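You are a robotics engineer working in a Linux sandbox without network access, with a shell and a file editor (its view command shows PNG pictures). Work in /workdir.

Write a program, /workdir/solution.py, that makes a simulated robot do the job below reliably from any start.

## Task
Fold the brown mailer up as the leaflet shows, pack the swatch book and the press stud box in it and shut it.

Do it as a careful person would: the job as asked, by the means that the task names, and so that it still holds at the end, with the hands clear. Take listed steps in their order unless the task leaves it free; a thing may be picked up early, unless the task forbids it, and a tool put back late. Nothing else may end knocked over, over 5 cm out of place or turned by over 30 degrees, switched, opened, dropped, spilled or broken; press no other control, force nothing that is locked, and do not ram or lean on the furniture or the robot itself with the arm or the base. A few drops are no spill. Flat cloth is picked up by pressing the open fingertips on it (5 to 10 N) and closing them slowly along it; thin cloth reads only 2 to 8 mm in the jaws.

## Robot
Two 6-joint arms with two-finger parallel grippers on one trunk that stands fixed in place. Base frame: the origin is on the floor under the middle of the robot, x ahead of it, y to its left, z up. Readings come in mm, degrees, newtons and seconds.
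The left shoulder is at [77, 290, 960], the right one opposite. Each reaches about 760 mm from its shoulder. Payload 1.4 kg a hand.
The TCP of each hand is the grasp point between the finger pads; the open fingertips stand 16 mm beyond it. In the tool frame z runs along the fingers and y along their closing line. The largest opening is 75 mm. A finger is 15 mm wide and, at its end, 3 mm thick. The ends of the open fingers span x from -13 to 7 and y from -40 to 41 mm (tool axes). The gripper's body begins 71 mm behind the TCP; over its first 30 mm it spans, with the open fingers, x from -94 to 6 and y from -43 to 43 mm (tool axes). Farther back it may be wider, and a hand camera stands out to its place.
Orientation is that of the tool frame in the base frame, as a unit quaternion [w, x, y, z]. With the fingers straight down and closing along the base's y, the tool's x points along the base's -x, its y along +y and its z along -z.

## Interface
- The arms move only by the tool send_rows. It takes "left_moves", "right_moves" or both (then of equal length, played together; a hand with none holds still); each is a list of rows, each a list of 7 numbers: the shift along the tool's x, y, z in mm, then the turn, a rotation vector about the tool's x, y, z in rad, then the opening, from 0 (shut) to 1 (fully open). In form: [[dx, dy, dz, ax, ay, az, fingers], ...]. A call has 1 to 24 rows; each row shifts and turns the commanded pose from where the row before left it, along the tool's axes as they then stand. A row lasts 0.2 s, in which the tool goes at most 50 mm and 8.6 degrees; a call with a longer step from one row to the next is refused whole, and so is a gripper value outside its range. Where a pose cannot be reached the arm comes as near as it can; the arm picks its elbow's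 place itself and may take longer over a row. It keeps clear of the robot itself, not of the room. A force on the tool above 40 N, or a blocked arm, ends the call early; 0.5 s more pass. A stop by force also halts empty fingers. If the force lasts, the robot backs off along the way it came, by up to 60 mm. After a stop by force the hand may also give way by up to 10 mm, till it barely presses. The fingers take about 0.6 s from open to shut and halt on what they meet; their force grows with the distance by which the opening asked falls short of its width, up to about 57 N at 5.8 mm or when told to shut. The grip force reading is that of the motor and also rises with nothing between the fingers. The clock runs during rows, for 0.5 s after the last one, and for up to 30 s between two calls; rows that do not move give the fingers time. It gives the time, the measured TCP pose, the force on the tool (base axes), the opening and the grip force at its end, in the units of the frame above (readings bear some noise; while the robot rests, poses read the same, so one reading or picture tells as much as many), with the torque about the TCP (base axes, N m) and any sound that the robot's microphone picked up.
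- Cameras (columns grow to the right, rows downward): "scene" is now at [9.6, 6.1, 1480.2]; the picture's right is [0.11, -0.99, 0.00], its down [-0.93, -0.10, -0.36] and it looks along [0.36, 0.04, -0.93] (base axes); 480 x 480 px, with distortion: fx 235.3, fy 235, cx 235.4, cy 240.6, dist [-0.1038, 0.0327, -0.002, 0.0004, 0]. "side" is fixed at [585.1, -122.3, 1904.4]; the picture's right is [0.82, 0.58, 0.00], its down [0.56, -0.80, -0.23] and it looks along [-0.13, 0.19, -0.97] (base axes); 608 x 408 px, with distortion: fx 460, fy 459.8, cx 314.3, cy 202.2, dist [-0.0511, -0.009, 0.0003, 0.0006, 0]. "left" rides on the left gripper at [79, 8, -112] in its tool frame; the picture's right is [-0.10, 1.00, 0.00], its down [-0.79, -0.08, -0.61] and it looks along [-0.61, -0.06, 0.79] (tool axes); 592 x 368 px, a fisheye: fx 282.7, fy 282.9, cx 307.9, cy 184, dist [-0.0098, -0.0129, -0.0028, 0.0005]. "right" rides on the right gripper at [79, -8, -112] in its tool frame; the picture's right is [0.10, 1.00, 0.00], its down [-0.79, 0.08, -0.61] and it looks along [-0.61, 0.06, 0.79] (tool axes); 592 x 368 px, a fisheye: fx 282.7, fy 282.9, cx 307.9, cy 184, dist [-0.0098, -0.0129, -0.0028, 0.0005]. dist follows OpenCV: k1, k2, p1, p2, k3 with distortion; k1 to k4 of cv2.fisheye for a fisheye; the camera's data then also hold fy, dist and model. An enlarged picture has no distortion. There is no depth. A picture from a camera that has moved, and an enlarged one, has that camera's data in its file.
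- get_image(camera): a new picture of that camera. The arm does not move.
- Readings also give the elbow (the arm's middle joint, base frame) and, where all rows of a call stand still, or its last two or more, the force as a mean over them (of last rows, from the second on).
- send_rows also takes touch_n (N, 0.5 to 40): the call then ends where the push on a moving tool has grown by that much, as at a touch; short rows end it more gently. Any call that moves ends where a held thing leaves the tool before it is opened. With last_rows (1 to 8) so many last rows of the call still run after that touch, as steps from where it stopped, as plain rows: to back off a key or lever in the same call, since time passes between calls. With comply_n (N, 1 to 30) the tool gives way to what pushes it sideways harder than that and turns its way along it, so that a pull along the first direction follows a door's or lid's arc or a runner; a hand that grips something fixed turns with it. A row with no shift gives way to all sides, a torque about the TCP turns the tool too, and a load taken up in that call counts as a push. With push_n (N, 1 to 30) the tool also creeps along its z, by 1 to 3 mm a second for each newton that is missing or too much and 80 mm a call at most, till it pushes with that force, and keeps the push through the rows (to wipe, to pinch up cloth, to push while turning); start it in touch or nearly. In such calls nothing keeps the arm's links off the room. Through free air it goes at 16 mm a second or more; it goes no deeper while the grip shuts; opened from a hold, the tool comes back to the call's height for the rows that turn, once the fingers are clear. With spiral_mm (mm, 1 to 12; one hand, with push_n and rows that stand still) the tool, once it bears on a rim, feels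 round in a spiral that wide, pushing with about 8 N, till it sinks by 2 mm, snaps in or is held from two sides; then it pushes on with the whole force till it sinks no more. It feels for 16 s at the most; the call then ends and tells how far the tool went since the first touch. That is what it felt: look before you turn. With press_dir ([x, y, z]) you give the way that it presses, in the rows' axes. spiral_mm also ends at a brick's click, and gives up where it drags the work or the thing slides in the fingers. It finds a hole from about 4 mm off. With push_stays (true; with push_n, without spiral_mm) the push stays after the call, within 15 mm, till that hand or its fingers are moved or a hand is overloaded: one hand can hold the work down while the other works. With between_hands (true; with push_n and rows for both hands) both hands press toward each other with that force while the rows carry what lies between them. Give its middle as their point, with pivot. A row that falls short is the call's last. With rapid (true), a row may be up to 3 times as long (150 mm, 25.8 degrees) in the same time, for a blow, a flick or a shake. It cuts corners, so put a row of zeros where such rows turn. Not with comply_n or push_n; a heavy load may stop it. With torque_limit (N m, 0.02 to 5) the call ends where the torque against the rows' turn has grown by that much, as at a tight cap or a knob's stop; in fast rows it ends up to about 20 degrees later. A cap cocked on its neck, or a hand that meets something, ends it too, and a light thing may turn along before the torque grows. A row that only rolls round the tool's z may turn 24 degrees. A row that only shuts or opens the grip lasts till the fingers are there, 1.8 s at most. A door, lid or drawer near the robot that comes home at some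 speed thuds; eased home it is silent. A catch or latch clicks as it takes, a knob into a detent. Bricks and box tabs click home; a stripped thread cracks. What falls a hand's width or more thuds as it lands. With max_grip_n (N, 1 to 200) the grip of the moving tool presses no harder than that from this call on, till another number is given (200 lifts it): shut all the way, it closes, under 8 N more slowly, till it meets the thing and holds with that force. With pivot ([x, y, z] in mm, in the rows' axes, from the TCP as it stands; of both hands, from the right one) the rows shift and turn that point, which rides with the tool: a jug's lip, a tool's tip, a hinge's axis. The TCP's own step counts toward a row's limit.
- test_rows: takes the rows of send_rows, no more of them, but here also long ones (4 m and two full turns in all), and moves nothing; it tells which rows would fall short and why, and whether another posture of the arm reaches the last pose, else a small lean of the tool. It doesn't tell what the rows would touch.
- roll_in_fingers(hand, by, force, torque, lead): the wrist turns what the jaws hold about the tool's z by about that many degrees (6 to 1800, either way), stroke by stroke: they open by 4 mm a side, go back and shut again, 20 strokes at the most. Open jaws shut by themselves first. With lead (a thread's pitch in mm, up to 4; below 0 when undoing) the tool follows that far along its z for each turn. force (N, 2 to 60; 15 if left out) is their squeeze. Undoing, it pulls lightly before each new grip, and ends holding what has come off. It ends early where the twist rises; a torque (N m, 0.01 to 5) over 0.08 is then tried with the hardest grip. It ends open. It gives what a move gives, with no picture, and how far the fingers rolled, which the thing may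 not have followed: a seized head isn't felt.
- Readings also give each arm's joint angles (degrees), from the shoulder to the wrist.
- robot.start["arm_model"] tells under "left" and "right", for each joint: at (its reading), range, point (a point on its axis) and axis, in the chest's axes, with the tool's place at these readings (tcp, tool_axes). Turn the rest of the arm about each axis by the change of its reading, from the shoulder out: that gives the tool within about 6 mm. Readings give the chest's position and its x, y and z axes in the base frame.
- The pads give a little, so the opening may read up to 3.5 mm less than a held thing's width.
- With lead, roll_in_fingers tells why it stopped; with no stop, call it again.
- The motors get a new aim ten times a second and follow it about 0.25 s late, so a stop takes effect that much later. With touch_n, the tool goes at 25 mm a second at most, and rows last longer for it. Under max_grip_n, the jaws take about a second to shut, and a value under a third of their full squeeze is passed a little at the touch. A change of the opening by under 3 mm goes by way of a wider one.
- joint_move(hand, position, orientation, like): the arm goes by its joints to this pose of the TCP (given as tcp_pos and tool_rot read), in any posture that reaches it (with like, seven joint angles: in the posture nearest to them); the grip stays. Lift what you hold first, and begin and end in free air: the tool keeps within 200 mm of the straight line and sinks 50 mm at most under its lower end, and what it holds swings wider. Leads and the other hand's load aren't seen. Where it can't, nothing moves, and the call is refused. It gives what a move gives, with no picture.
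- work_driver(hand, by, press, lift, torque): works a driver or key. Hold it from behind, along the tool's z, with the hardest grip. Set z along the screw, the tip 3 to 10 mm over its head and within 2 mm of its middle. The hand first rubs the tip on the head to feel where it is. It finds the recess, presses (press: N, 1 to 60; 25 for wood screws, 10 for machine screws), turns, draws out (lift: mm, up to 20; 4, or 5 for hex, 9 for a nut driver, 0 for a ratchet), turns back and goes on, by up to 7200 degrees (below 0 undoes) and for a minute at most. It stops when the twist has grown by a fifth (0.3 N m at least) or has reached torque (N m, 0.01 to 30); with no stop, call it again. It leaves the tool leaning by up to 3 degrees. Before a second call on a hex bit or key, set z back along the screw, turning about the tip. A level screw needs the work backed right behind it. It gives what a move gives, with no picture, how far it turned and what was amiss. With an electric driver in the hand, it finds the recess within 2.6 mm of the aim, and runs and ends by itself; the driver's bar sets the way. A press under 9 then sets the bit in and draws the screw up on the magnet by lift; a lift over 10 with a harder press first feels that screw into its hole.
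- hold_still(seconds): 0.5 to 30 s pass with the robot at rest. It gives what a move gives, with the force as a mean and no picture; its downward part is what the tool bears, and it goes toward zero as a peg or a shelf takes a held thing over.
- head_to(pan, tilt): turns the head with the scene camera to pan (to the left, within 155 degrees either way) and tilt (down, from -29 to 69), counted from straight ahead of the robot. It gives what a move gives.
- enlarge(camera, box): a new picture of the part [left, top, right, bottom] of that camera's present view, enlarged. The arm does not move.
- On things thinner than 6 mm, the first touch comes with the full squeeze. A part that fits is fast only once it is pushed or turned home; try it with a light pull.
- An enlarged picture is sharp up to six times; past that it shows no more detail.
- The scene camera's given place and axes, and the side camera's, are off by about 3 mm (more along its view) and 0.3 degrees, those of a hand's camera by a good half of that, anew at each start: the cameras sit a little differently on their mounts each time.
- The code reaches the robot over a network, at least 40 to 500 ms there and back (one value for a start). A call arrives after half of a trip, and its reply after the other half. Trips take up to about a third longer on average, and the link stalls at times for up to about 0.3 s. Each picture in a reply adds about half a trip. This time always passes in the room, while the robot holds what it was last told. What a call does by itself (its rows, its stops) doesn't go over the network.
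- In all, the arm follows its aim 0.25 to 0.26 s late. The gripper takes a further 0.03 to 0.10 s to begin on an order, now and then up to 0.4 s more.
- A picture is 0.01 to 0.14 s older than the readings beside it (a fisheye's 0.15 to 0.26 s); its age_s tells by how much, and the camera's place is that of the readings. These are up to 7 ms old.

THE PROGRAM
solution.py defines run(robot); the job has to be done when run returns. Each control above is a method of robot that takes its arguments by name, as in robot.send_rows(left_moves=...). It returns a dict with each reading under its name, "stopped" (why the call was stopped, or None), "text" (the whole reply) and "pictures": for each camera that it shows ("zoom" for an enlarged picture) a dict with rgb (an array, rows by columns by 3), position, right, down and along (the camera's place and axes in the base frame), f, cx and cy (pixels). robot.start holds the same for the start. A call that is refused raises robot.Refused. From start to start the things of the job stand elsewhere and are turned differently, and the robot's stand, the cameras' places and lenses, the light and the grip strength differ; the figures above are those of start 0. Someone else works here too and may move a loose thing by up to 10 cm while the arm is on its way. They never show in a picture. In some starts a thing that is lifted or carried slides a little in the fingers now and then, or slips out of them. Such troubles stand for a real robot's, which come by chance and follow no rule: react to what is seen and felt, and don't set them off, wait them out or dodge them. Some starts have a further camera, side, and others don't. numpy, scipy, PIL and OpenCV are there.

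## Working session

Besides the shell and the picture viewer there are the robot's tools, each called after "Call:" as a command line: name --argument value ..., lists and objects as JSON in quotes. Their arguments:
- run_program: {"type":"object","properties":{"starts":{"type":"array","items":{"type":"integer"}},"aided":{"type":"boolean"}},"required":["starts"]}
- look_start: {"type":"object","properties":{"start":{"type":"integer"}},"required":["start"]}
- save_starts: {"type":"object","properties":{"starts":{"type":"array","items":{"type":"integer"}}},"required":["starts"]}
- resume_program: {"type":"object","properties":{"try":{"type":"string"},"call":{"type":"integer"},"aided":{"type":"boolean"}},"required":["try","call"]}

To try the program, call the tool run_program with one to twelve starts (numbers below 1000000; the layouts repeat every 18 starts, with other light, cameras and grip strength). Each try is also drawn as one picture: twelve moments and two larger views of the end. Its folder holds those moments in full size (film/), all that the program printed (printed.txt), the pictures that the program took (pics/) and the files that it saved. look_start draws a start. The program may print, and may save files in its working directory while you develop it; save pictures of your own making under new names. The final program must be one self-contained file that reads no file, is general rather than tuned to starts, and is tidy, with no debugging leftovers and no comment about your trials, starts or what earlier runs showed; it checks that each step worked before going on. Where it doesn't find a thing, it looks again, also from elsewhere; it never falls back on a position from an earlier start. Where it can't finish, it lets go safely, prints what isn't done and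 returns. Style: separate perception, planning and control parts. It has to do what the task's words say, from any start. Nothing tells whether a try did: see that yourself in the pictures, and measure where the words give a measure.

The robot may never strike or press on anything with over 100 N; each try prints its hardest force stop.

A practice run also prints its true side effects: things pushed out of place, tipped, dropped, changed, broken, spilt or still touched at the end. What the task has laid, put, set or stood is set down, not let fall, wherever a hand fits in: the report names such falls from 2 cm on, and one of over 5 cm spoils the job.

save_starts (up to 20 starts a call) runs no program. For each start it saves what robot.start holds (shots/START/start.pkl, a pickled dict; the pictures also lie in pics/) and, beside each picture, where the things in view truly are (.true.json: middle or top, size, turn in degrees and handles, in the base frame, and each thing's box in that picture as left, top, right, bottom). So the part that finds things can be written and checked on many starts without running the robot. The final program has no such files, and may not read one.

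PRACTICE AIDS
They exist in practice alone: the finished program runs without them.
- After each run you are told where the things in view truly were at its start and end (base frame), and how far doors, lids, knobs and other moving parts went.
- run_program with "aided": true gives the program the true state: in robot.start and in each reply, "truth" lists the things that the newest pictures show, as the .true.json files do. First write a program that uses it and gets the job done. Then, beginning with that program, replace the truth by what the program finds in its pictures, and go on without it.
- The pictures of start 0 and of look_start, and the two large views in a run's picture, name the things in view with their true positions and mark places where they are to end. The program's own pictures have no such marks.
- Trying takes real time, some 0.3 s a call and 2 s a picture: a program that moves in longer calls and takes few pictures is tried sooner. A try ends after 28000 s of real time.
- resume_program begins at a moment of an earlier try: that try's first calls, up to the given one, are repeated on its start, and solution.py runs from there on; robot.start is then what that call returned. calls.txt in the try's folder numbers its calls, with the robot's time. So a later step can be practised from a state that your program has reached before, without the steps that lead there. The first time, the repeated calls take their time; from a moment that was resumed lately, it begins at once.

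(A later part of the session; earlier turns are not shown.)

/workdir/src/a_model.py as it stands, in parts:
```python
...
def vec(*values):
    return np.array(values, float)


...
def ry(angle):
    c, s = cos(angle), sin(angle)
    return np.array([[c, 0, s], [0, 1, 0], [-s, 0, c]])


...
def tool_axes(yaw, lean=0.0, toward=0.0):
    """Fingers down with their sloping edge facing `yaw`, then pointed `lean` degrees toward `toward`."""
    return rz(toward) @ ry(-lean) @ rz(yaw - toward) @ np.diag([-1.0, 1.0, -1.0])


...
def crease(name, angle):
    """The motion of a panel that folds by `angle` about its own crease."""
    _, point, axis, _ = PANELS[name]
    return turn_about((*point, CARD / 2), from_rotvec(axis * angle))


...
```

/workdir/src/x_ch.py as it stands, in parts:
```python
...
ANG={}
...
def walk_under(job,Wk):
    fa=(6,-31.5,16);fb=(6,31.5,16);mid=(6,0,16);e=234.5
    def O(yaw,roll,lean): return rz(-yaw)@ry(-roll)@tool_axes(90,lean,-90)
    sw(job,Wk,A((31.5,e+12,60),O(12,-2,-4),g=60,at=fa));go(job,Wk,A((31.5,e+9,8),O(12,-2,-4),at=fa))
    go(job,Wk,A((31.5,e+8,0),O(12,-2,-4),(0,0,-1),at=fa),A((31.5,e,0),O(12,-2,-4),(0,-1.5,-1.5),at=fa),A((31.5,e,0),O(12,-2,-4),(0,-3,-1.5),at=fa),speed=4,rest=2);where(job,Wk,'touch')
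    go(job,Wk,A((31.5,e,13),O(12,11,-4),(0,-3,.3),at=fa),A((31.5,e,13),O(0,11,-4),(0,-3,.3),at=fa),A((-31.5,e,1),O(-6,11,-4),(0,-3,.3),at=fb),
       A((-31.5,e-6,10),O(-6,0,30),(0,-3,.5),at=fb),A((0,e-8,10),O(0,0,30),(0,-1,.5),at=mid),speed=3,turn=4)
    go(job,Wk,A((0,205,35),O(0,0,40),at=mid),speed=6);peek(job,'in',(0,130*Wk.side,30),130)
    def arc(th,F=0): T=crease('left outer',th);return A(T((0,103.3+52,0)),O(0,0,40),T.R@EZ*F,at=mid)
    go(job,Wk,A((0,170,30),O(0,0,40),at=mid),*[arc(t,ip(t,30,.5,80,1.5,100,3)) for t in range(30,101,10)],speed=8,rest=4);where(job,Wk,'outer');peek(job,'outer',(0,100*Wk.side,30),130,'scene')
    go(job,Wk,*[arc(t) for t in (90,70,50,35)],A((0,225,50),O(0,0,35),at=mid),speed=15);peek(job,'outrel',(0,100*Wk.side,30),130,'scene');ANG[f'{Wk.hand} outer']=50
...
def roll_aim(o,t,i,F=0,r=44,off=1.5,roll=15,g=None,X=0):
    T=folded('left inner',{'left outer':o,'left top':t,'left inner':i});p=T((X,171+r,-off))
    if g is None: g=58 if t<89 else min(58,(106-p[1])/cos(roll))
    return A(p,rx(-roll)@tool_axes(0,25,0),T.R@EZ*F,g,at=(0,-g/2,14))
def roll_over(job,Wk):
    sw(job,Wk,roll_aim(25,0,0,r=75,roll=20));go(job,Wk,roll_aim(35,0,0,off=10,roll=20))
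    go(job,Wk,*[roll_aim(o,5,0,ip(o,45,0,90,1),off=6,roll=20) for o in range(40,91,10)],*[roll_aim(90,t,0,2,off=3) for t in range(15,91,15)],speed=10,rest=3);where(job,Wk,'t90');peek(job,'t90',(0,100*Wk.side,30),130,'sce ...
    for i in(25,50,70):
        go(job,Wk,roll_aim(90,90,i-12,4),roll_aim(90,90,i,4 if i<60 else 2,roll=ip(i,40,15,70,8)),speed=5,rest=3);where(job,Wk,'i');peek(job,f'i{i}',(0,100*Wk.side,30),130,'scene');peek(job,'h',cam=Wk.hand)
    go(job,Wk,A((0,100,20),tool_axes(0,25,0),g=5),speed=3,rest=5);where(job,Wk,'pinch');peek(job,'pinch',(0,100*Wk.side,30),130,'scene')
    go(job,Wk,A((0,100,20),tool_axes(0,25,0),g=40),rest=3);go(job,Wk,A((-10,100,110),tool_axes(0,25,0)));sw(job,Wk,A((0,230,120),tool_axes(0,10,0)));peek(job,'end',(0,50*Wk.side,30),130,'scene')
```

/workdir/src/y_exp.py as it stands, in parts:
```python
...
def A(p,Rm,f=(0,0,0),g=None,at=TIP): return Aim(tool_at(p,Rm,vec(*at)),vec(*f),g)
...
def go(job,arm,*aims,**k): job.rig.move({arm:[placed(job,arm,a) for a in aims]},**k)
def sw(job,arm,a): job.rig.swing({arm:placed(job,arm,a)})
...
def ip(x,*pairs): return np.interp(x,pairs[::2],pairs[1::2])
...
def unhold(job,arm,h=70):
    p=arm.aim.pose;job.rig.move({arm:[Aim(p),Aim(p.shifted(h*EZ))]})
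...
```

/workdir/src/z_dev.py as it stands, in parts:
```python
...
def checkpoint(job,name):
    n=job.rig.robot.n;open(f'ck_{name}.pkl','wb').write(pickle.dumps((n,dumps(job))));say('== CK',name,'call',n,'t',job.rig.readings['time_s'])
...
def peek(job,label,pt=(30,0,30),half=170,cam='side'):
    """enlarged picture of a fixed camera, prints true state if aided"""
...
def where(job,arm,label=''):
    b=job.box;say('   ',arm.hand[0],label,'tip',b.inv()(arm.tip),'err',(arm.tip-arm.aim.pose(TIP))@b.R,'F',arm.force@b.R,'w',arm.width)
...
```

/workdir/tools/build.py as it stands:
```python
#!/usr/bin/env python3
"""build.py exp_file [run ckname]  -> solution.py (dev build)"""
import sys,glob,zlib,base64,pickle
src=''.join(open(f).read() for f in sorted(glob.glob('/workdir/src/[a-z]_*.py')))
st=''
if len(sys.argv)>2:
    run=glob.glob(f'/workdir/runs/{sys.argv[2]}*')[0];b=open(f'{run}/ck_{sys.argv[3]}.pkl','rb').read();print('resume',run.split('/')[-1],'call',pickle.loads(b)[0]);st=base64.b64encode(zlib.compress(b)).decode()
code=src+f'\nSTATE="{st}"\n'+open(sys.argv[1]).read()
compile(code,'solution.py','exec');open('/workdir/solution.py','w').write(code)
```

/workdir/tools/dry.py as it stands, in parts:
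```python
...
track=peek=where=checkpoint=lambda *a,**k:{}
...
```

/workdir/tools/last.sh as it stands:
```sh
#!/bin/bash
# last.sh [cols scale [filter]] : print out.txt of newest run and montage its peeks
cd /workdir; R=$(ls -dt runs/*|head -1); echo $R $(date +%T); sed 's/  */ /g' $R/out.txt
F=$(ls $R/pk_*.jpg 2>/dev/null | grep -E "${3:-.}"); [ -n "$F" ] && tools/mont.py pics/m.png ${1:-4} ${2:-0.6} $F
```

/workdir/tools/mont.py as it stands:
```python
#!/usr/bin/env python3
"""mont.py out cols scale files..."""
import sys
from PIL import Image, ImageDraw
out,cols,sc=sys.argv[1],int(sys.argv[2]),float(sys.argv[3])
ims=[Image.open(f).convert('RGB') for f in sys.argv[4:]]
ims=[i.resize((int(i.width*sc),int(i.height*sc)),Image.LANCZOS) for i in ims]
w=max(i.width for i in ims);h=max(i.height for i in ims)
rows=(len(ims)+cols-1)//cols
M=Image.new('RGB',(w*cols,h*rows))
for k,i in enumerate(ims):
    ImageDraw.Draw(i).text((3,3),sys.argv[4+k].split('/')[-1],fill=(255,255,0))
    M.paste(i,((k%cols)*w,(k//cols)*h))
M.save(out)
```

Call:
resume_program --try "026_start13" --call 163 --aided true

```text
start 13: the program ran to its end; ended at 374 s after 21 calls; force stops 0; side effects: mailer is still touched; picture: runs/027_start13/film.png
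truly, at the start (base frame, mm): brown mailer middle [373.0, 2.0, 741.0], turned -81.0 degrees; swatch book middle [355.0, 390.0, 748.0], turned 65.0 degrees; brown mailer inside top [377.0, 2.0, 743.0], turned -81.0 degrees; press stud box middle [308.0, -296.0, 749.0], turned 6.0 degrees; brown mailer left wall top middle [347.0, 168.0, 741.0], turned to 0.0 degrees (shut 90.0, open 0.0); brown mailer left inner wall middle [342.0, 200.0, 741.0], turned to 0.0 degrees (shut 90.0, open 0.0); brown mailer left outer wall middle [353.0, 134.0, 741.0], turned to -0.0 degrees (shut 90.0, open 0.0); brown mailer left back ear middle [441.0, 140.0, 741.0], turned to 0.0 degrees (shut 90.0, open 0.0); brown mailer left front ear middle [267.0, 113.0, 741.0], turned to -0.0 degrees (shut 90.0, open 0.0); brown mailer right front ear middle [305.0, -136.0, 741.0], turned to -0.0 degrees (shut 90.0, open 0.0); brown mailer right outer wall middle [394.0, -131.0, 741.0], turned to -0.0 degrees (shut 90.0, open 0.0); brown mailer right wall top middle [399.0, -164.0, 741.0], turned to 0.0 degrees (shut 90.0, open 0.0); brown mailer front wall middle [285.0, -12.0, 741.0], turned to 0.0 degrees (shut 90.0, open 0.0); brown mailer left lid wing middle [532.0, 142.0, 741.0], turned to 0.0 degrees (shut 90.0, open 0.0); brown mailer right inner wall middle [404.0, -197.0, 741.0], turned to 0.0 degrees (shut 90.0, open 0.0); brown mailer back wall middle [462.0, 15.0, 741.0], turned to -0.0 degrees (shut 90.0, open 0.0)
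truly, at the end (base frame, mm): brown mailer middle [401.0, -15.0, 741.0], turned -86.0 degrees; swatch book middle [355.0, 390.0, 748.0], turned 65.0 degrees; brown mailer inside top [405.0, -14.0, 743.0], turned -86.0 degrees; press stud box middle [308.0, -296.0, 749.0], turned 6.0 degrees; brown mailer front wall middle [328.0, -19.0, 769.0], turned to 63.3 degrees (shut 90.0, open 0.0); brown mailer back wall middle [473.0, -10.0, 769.0], turned to 63.9 degrees (shut 90.0, open 0.0); brown mailer right front ear middle [358.0, -125.0, 779.0], turned to 72.7 degrees (shut 90.0, open 0.0); brown mailer right back ear middle [457.0, -119.0, 779.0], turned to 73.0 degrees (shut 90.0, open 0.0); brown mailer left inner wall middle [392.0, 111.0, 823.0], turned to 46.5 degrees (shut 90.0, open 0.0); brown mailer left front ear middle [344.0, 88.0, 779.0], turned to 75.4 degrees (shut 90.0, open 0.0); brown mailer left wall top middle [391.0, 126.0, 794.0], turned to 20.1 degrees (shut 90.0, open 0.0); brown mailer right outer wall middle [409.0, -148.0, 742.0], turned to 0.4 degrees (shut 90.0, open 0.0); brown mailer left outer wall middle [393.0, 107.0, 766.0], turned to 53.5 degrees (shut 90.0, open 0.0); brown mailer left back ear middle [443.0, 96.0, 779.0], turned to 73.0 degrees (shut 90.0, open 0.0); brown mailer lid middle [509.0, -8.0, 849.0], turned to 2.7 degrees (shut 90.0, open 0.0); brown mailer right wall top middle [411.0, -182.0, 742.0], turned to 0.7 degrees (shut 90.0, open 0.0)
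truly, parts that move: brown mailer left wall top turns from 90 (shut) to 0 (open) degrees: 0 at the start, -0.6 to 40.2 on the way, 20.1 at the end; brown mailer left inner wall turns from 90 (shut) to 0 (open) degrees: 0 at the start, -0.1 to 85.2 on the way, 46.5 at the end; brown mailer left outer wall turns from 90 (shut) to 0 (open) degrees: -0 at the start, -0 to 102 on the way, 53.5 at the end; brown mailer left back ear turns from 90 (shut) to 0 (open) degrees: 0 at the start, -7 to 135.8 on the way, 73 at the end; brown mailer left front ear turns from 90 (shut) to 0 (open) degrees: -0 at the start, -0.8 to 139.4 on the way, 75.4 at the end; brown mailer right front ear turns from 90 (shut) to 0 (open) degrees: -0 at the start, -0 to 136.4 on the way, 72.7 at the end; brown mailer right outer wall turns from 90 (shut) to 0 (open) degrees: -0 at the start, -3.8 to 0.4 on the way, 0.4 at the end; brown mailer right wall top turns from 90 (shut) to 0 (open) degrees: 0 at the start, 0 to 2.9 on the way, 0.7 at the end
```

```bash
cd /workdir && tools/last.sh 4 0.7
```

```text
runs/027_start13 17:07:05
[164] track [402.8 -16. ] 4.0 B=64 F=61 Lbe=73 Lfe=75 Li=2 Lo=43 Lt=9 lid=3 Rbe=73 Rfe=73
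 l t90 tip [ 1.7 78.4 62.9] err [ 0.8 -0.4 4.9] F [ 0.5 -0.9 -4. ] w 55.2
[169] t90 box d[-3. 2. 1.] a0 t0 B=63 F=61 Lbe=116 Lfe=114 Li=40 Lo=100 Lt=40 Lw=1 Rbe=73 Rfe=73 lid=3
 l i tip [ 3. 75.9 56.2] err [ 2.2 -4.4 18.2] F [ 3.9 -2.5 -14.1] w 52.4
[171] i25 box d[-3. 2. 1.] a0 t0 B=62 F=62 Lbe=119 Lfe=116 Li=59 Lo=102 Lt=31 Lw=1 Rbe=73 Rfe=73 lid=3
[172] h box d[-3. 2. 1.] a0 t0 B=62 F=62 Lbe=119 Lfe=116 Li=59 Lo=102 Lt=31 Lw=1 Rbe=73 Rfe=73 lid=3
 l i tip [ 3.8 75.8 56.8] err [ 3. -9.8 32.5] F [ 7.8 -5.5 -23.5] w 44.8
[174] i50 box d[-3. 2. 1.] a0 t0 B=62 F=62 Lbe=117 Lfe=115 Li=74 Lo=102 Lt=20 Lw=1 Rbe=73 Rfe=73 lid=3
[175] h box d[-3. 2. 1.] a0 t0 B=62 F=62 Lbe=117 Lfe=115 Li=74 Lo=102 Lt=20 Lw=1 Rbe=73 Rfe=73 lid=3
 l i tip [ 4.4 80. 61.4] err [ 3.6 -12.2 43. ] F [ 9.9 -6.6 -26. ] w 32.8
[177] i70 box d[-3. 2. 1.] a0 t0 B=63 F=62 Lbe=116 Lfe=114 Li=82 Lo=101 Lt=13 Lw=1 Rbe=73 Rfe=73 lid=3
[178] h box d[-3. 2. 1.] a0 t0 B=63 F=62 Lbe=116 Lfe=114 Li=82 Lo=101 Lt=13 Lw=1 Rbe=73 Rfe=73 lid=3
 l pinch tip [ 6.9 86. 66.7] err [ 6.9 -14. 46.7] F [ 9.5 -7.1 -25.2] w 17.6
[180] pinch box d[-3. 1. 1.] a0 t0 B=63 F=63 Lbe=116 Lfe=114 Li=85 Lo=101 Lt=11 Lw=1 Rbe=73 Rfe=73 lid=3
[184] end box d[-2. 1. 1.] a0 t0 B=64 F=63 Lbe=73 Lfe=75 Li=46 Lo=54 Lt=20 Rbe=73 Rfe=73 lid=3
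== CK L call 184 t 373.3
```

View /workdir/pics/m.png

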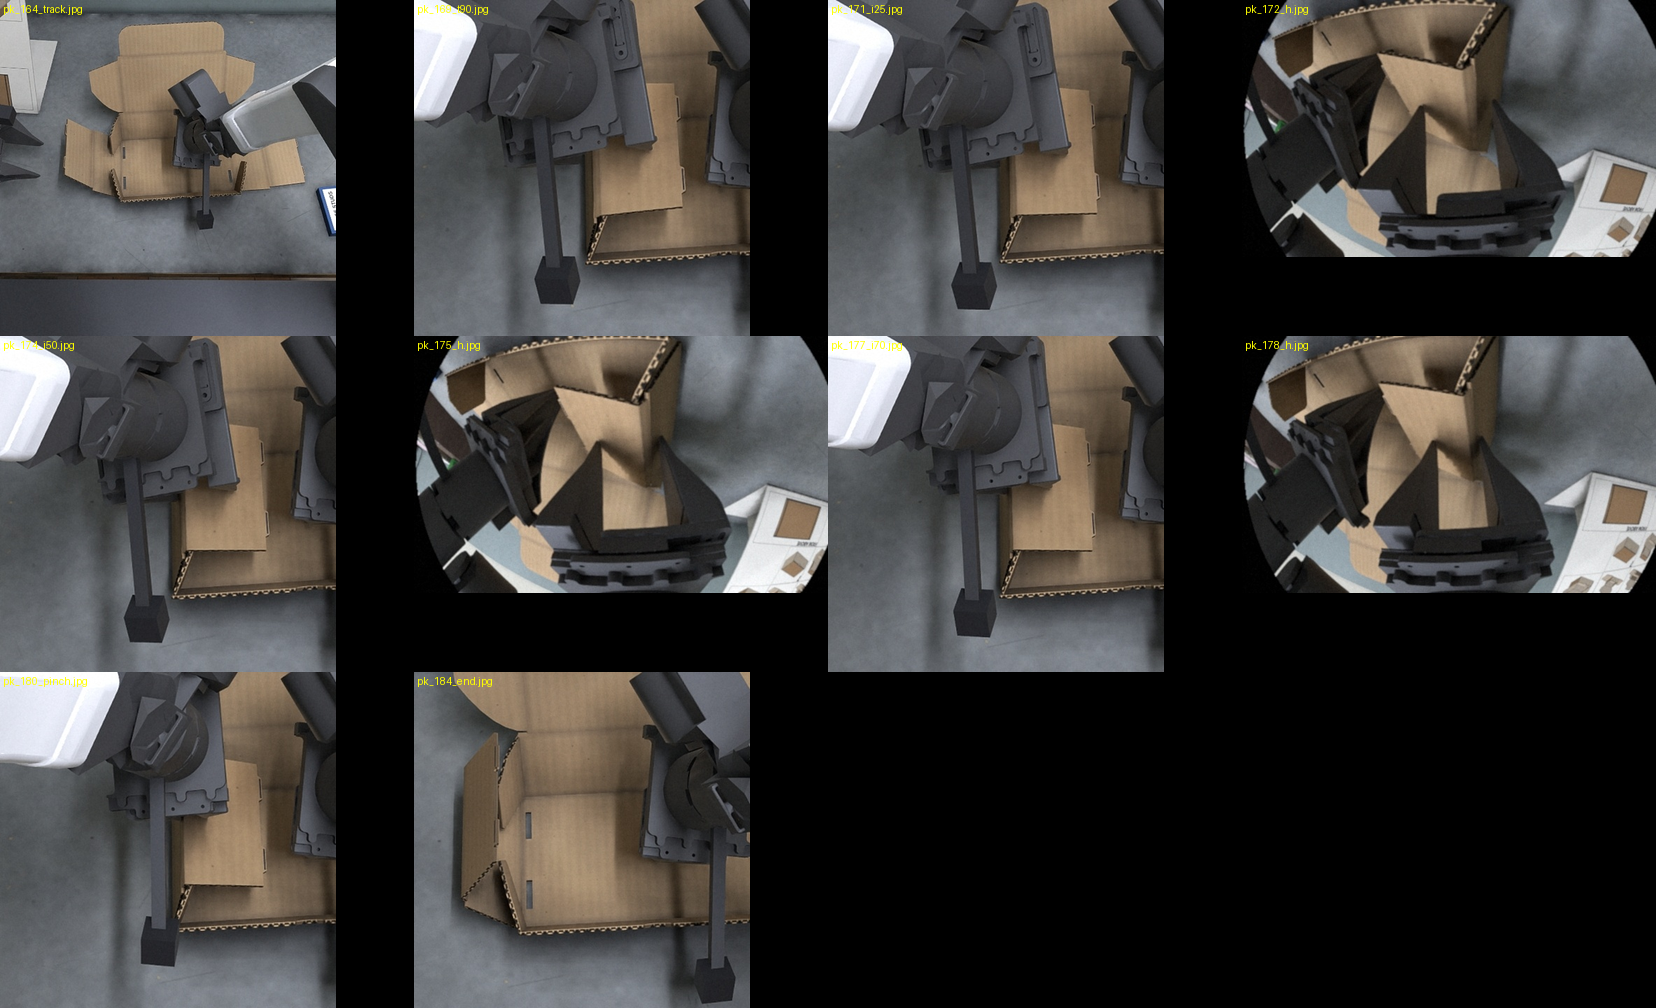

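```bash
cd /workdir
python3 - <<'E'
s=open('src/x_ch.py').read()
a=s.index("    go(job,Wk,A((0,205,35)");b=s.index("HF=tool")
s=s[:a]+'''    def arc(th,F=0,P=0): T=crease('left outer',th);return A(T((0,103.3+ip(th,10,122,40,118,65,108),ip(th,10,-6,50,0))),O(0,0,40),T.R@vec(0,-P,F),at=mid)
    go(job,Wk,*[arc(t,.8,ip(t,20,1.2,45,0)) for t in range(10,71,10)],speed=10,rest=2);where(job,Wk,'outer');peek(job,'outer',(0,100*Wk.side,30),130,'scene')
    go(job,Wk,*[arc(t) for t in (55,40,25)],A((0,245,50),O(0,0,30),at=mid),speed=15);ANG[f'{Wk.hand} outer']=30
def press_ears(job,arm):
    E=tool_axes(-90,0,0);Y=113
    sw(job,arm,A((0,Y,110),E,g=75));go(job,arm,A((0,Y,70),E));go(job,arm,A((0,Y,62),E,(0,0,-4)),speed=3,rest=2);where(job,arm,'on');peek(job,'on',(0,100*arm.side,30),130,'scene')
    go(job,arm,*[A((0,Y,ip(g,16,44,45,56,75,62)),ry(ip(g,16,-5,60,0))@E,(0,0,-ip(g,16,10,75,5)),g) for g in np.linspace(68,16,8)],rest=3);where(job,arm,'up');peek(job,'up',(0,100*arm.side,30),130,'scene');peek(job,'h',cam=arm.hand)
'''+s[b:]
s=s.replace("roll_aim(25,0,0,r=75,roll=20));go(job,Wk,roll_aim(35,0,0,off=10,roll=20))","roll_aim(22,0,0,r=85,roll=25));go(job,Wk,roll_aim(20,0,0,r=62,off=10,roll=30))")
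s=s.replace("roll_aim(o,5,0,ip(o,45,0,90,1),off=6,roll=20) for o in range(40,91,10)","roll_aim(o,3,0,ip(o,35,0,70,.8),r=ip(o,30,50,70,42),off=ip(o,30,15,70,4),roll=ip(o,50,30,90,18)) for o in range(30,91,10)")
open('src/x_ch.py','w').write(s)
E
cat > exp/e19.py <<'E'
def experiment(job):
    rig=job.rig;L,R=rig.arms;ANG.update(front=80,back=80)
    walk_under(job,L);unhold(job,R,105);sw(job,R,A((0,113,110),tool_axes(-90),g=75));track(job);checkpoint(job,'O');press_ears(job,R);checkpoint(job,'P');ANG['back']=94;roll_over(job,L);checkpoint(job,'L')
    unhold(job,R,60);track(job)
E
tools/dry.py exp/e19.py 026 E | grep -E "margin|dry|Err"; tools/build.py exp/e19.py 026 E
```

```text
[3] ['r'] margin 29 [ 33.  36.  86.  59.  87. -60.] hands 99 cmd 99 low 70 jump 2 plate 185 (7, 'tuck', array([ -73.,  -93., -146.])) 
[3] ['r'] margin 35 [ 33.  38.  90.  53.  87. -59.] hands 99 cmd 99 low 62 jump 1 plate 185 (5, 'tuck', array([ -68.,  -96., -155.])) 
[3] ['r'] margin 36 [ 33.  39.  91.  52.  87. -59.] hands 99 cmd 99 low 43 jump 2 plate 175 (3, 'tuck', array([ -68.,  -96., -155.])) 
[3] ['l'] margin 37 [ -5.  22. 138.  -5.  61.  15.] hands 60 cmd 78 low 5 jump 2 plate 62 (0, 'tuck', array([-89., -29., -69.])) 
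[3] ['l'] margin 51 [ 30.  26. 124.   5.  91.  39.] hands 56 cmd 75 low 28 jump 1 plate 71 (1, 'lid', array([-89., -31., -64.])) 
[3] ['l'] margin 51 [ 29.  27. 124.   3.  91.  39.] hands 53 cmd 74 low 17 jump 1 plate 70 (0, 'lid', array([-87., -31., -54.])) 
[3] ['l'] margin 49 [ 29.  28. 126.   0.  91.  39.] hands 45 cmd 61 low 12 jump 3 plate 70 (1, 'left wing', array([-97.,  20., -78.])) 
[3] ['l'] margin 55 [ 32.  30. 120.   9.  99.  38.] hands 29 cmd 39 low 16 jump 2 plate 70 (1, 'lid', array([-95.,  -8., -69.])) 
[3] ['l'] margin 58 [ 33.  31. 117.  14. 103.  38.] hands 29 cmd 39 low 17 jump 0 plate 70 (1, 'lid', array([-95., -36., -69.])) 
[3] ['l'] margin 56 [ 34.  18. 111.  32. 104.  39.] hands 28 cmd 42 low 29 jump 2 plate 66 (0, 'tuck', array([-121.,  -56., -136.])) 
[3] ['l'] margin 40 [ 11.  19. 107.  48.  91.  18.] hands 74 cmd 92 low 108 jump 5 plate 89 (1, 'tuck', array([-81., -42., -54.])) 
[4] ['r'] margin 35 [ 34.  31.  93.  53.  90. -58.] hands 99 cmd 99 low 43 jump 2 plate 175 (1, 'tuck', array([ -88.,  -57., -137.])) 
dry ok, time 66
resume 026_start13 call 152
```

```bash
cd /workdir && ls -la . src exp tools && wc -l src/*.py
```

```text
.:
total 112
drwxr-xr-x  9 agent agent  4096 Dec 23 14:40 .
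drwxr-xr-x 22 root  root   4096 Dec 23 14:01 ..
drwxr-xr-x  2 agent agent  4096 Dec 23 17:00 exp
drwxr-xr-x  2 agent agent  4096 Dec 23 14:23 pics
drwxr-xr-x 30 agent agent  4096 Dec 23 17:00 runs
drwxr-xr-x 20 agent agent  4096 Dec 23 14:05 shots
-rw-r--r--  1 agent agent 66604 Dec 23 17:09 solution.py
drwxr-xr-x  2 agent agent  4096 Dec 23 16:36 src
drwxr-xr-x  3 agent agent  4096 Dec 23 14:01 start0
drwxr-xr-x  2 agent agent  4096 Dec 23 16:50 tools

exp:
total 84
drwxr-xr-x 2 agent agent 4096 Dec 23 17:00 .
drwxr-xr-x 9 agent agent 4096 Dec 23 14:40 ..
-rw-r--r-- 1 agent agent 1064 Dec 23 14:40 e1.py
-rw-r--r-- 1 agent agent 2166 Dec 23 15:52 e10.py
-rw-r--r-- 1 agent agent 1263 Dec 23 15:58 e11.py
-rw-r--r-- 1 agent agent 1674 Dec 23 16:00 e12.py
-rw-r--r-- 1 agent agent 1678 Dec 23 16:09 e13.py
-rw-r--r-- 1 agent agent 1724 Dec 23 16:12 e14.py
-rw-r--r-- 1 agent agent 1074 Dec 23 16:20 e15.py
-rw-r--r-- 1 agent agent 2394 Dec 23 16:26 e16.py
-rw-r--r-- 1 agent agent 1477 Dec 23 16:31 e17.py
-rw-r--r-- 1 agent agent  728 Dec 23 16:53 e18.py
-rw-r--r-- 1 agent agent  317 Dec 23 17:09 e19.py
-rw-r--r-- 1 agent agent 1226 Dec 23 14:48 e2.py
-rw-r--r-- 1 agent agent 1717 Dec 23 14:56 e3.py
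-rw-r--r-- 1 agent agent 1372 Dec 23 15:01 e4.py
-rw-r--r-- 1 agent agent 1957 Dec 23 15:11 e5.py
-rw-r--r-- 1 agent agent  888 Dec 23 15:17 e6.py
-rw-r--r-- 1 agent agent 1604 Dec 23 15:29 e7.py
-rw-r--r-- 1 agent agent 1676 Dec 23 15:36 e8.py
-rw-r--r-- 1 agent agent 2482 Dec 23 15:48 e9.py

src:
total 76
drwxr-xr-x 2 agent agent  4096 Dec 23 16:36 .
drwxr-xr-x 9 agent agent  4096 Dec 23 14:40 ..
-rw-r--r-- 1 agent agent 11539 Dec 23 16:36 a_model.py
-rw-r--r-- 1 agent agent  9868 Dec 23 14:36 b_see.py
-rw-r--r-- 1 agent agent  9596 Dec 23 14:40 d_ctl.py
-rw-r--r-- 1 agent agent  1458 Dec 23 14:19 dev.py
-rw-r--r-- 1 agent agent  3456 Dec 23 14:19 kin.py
-rw-r--r-- 1 agent agent  2348 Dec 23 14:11 lib0.py
-rw-r--r-- 1 agent agent  2817 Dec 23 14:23 vis0.py
-rw-r--r-- 1 agent agent  6419 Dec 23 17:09 x_ch.py
-rw-r--r-- 1 agent agent  1763 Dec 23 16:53 y_exp.py
-rw-r--r-- 1 agent agent  3840 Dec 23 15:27 z_dev.py

tools:
total 60
drwxr-xr-x 2 agent agent 4096 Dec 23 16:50 .
drwxr-xr-x 9 agent agent 4096 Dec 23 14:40 ..
-rwxr-xr-x 1 agent agent  577 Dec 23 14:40 build.py
-rw-r--r-- 1 agent agent 1275 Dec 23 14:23 cal1.py
-rw-r--r-- 1 agent agent 2286 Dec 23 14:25 cal2.py
-rwxr-xr-x 1 agent agent 3668 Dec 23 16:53 dry.py
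-rw-r--r-- 1 agent agent 2376 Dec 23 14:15 fitfk.py
-rw-r--r-- 1 agent agent 2022 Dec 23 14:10 geo1.py
-rwxr-xr-x 1 agent agent  299 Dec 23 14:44 last.sh
-rw-r--r-- 1 agent agent  112 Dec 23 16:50 lib.py
-rwxr-xr-x 1 agent agent  335 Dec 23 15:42 log.py
-rwxr-xr-x 1 agent agent  580 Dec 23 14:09 mont.py
-rw-r--r-- 1 agent agent 1287 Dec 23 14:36 t1.py
-rw-r--r-- 1 agent agent 1239 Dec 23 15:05 t2.py
-rw-r--r-- 1 agent agent 1661 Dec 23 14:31 tip1.py
  301 src/a_model.py
  200 src/b_see.py
  202 src/d_ctl.py
   27 src/dev.py
   58 src/kin.py
   39 src/lib0.py
   38 src/vis0.py
   70 src/x_ch.py
   27 src/y_exp.py
   66 src/z_dev.py
 1028 total
```

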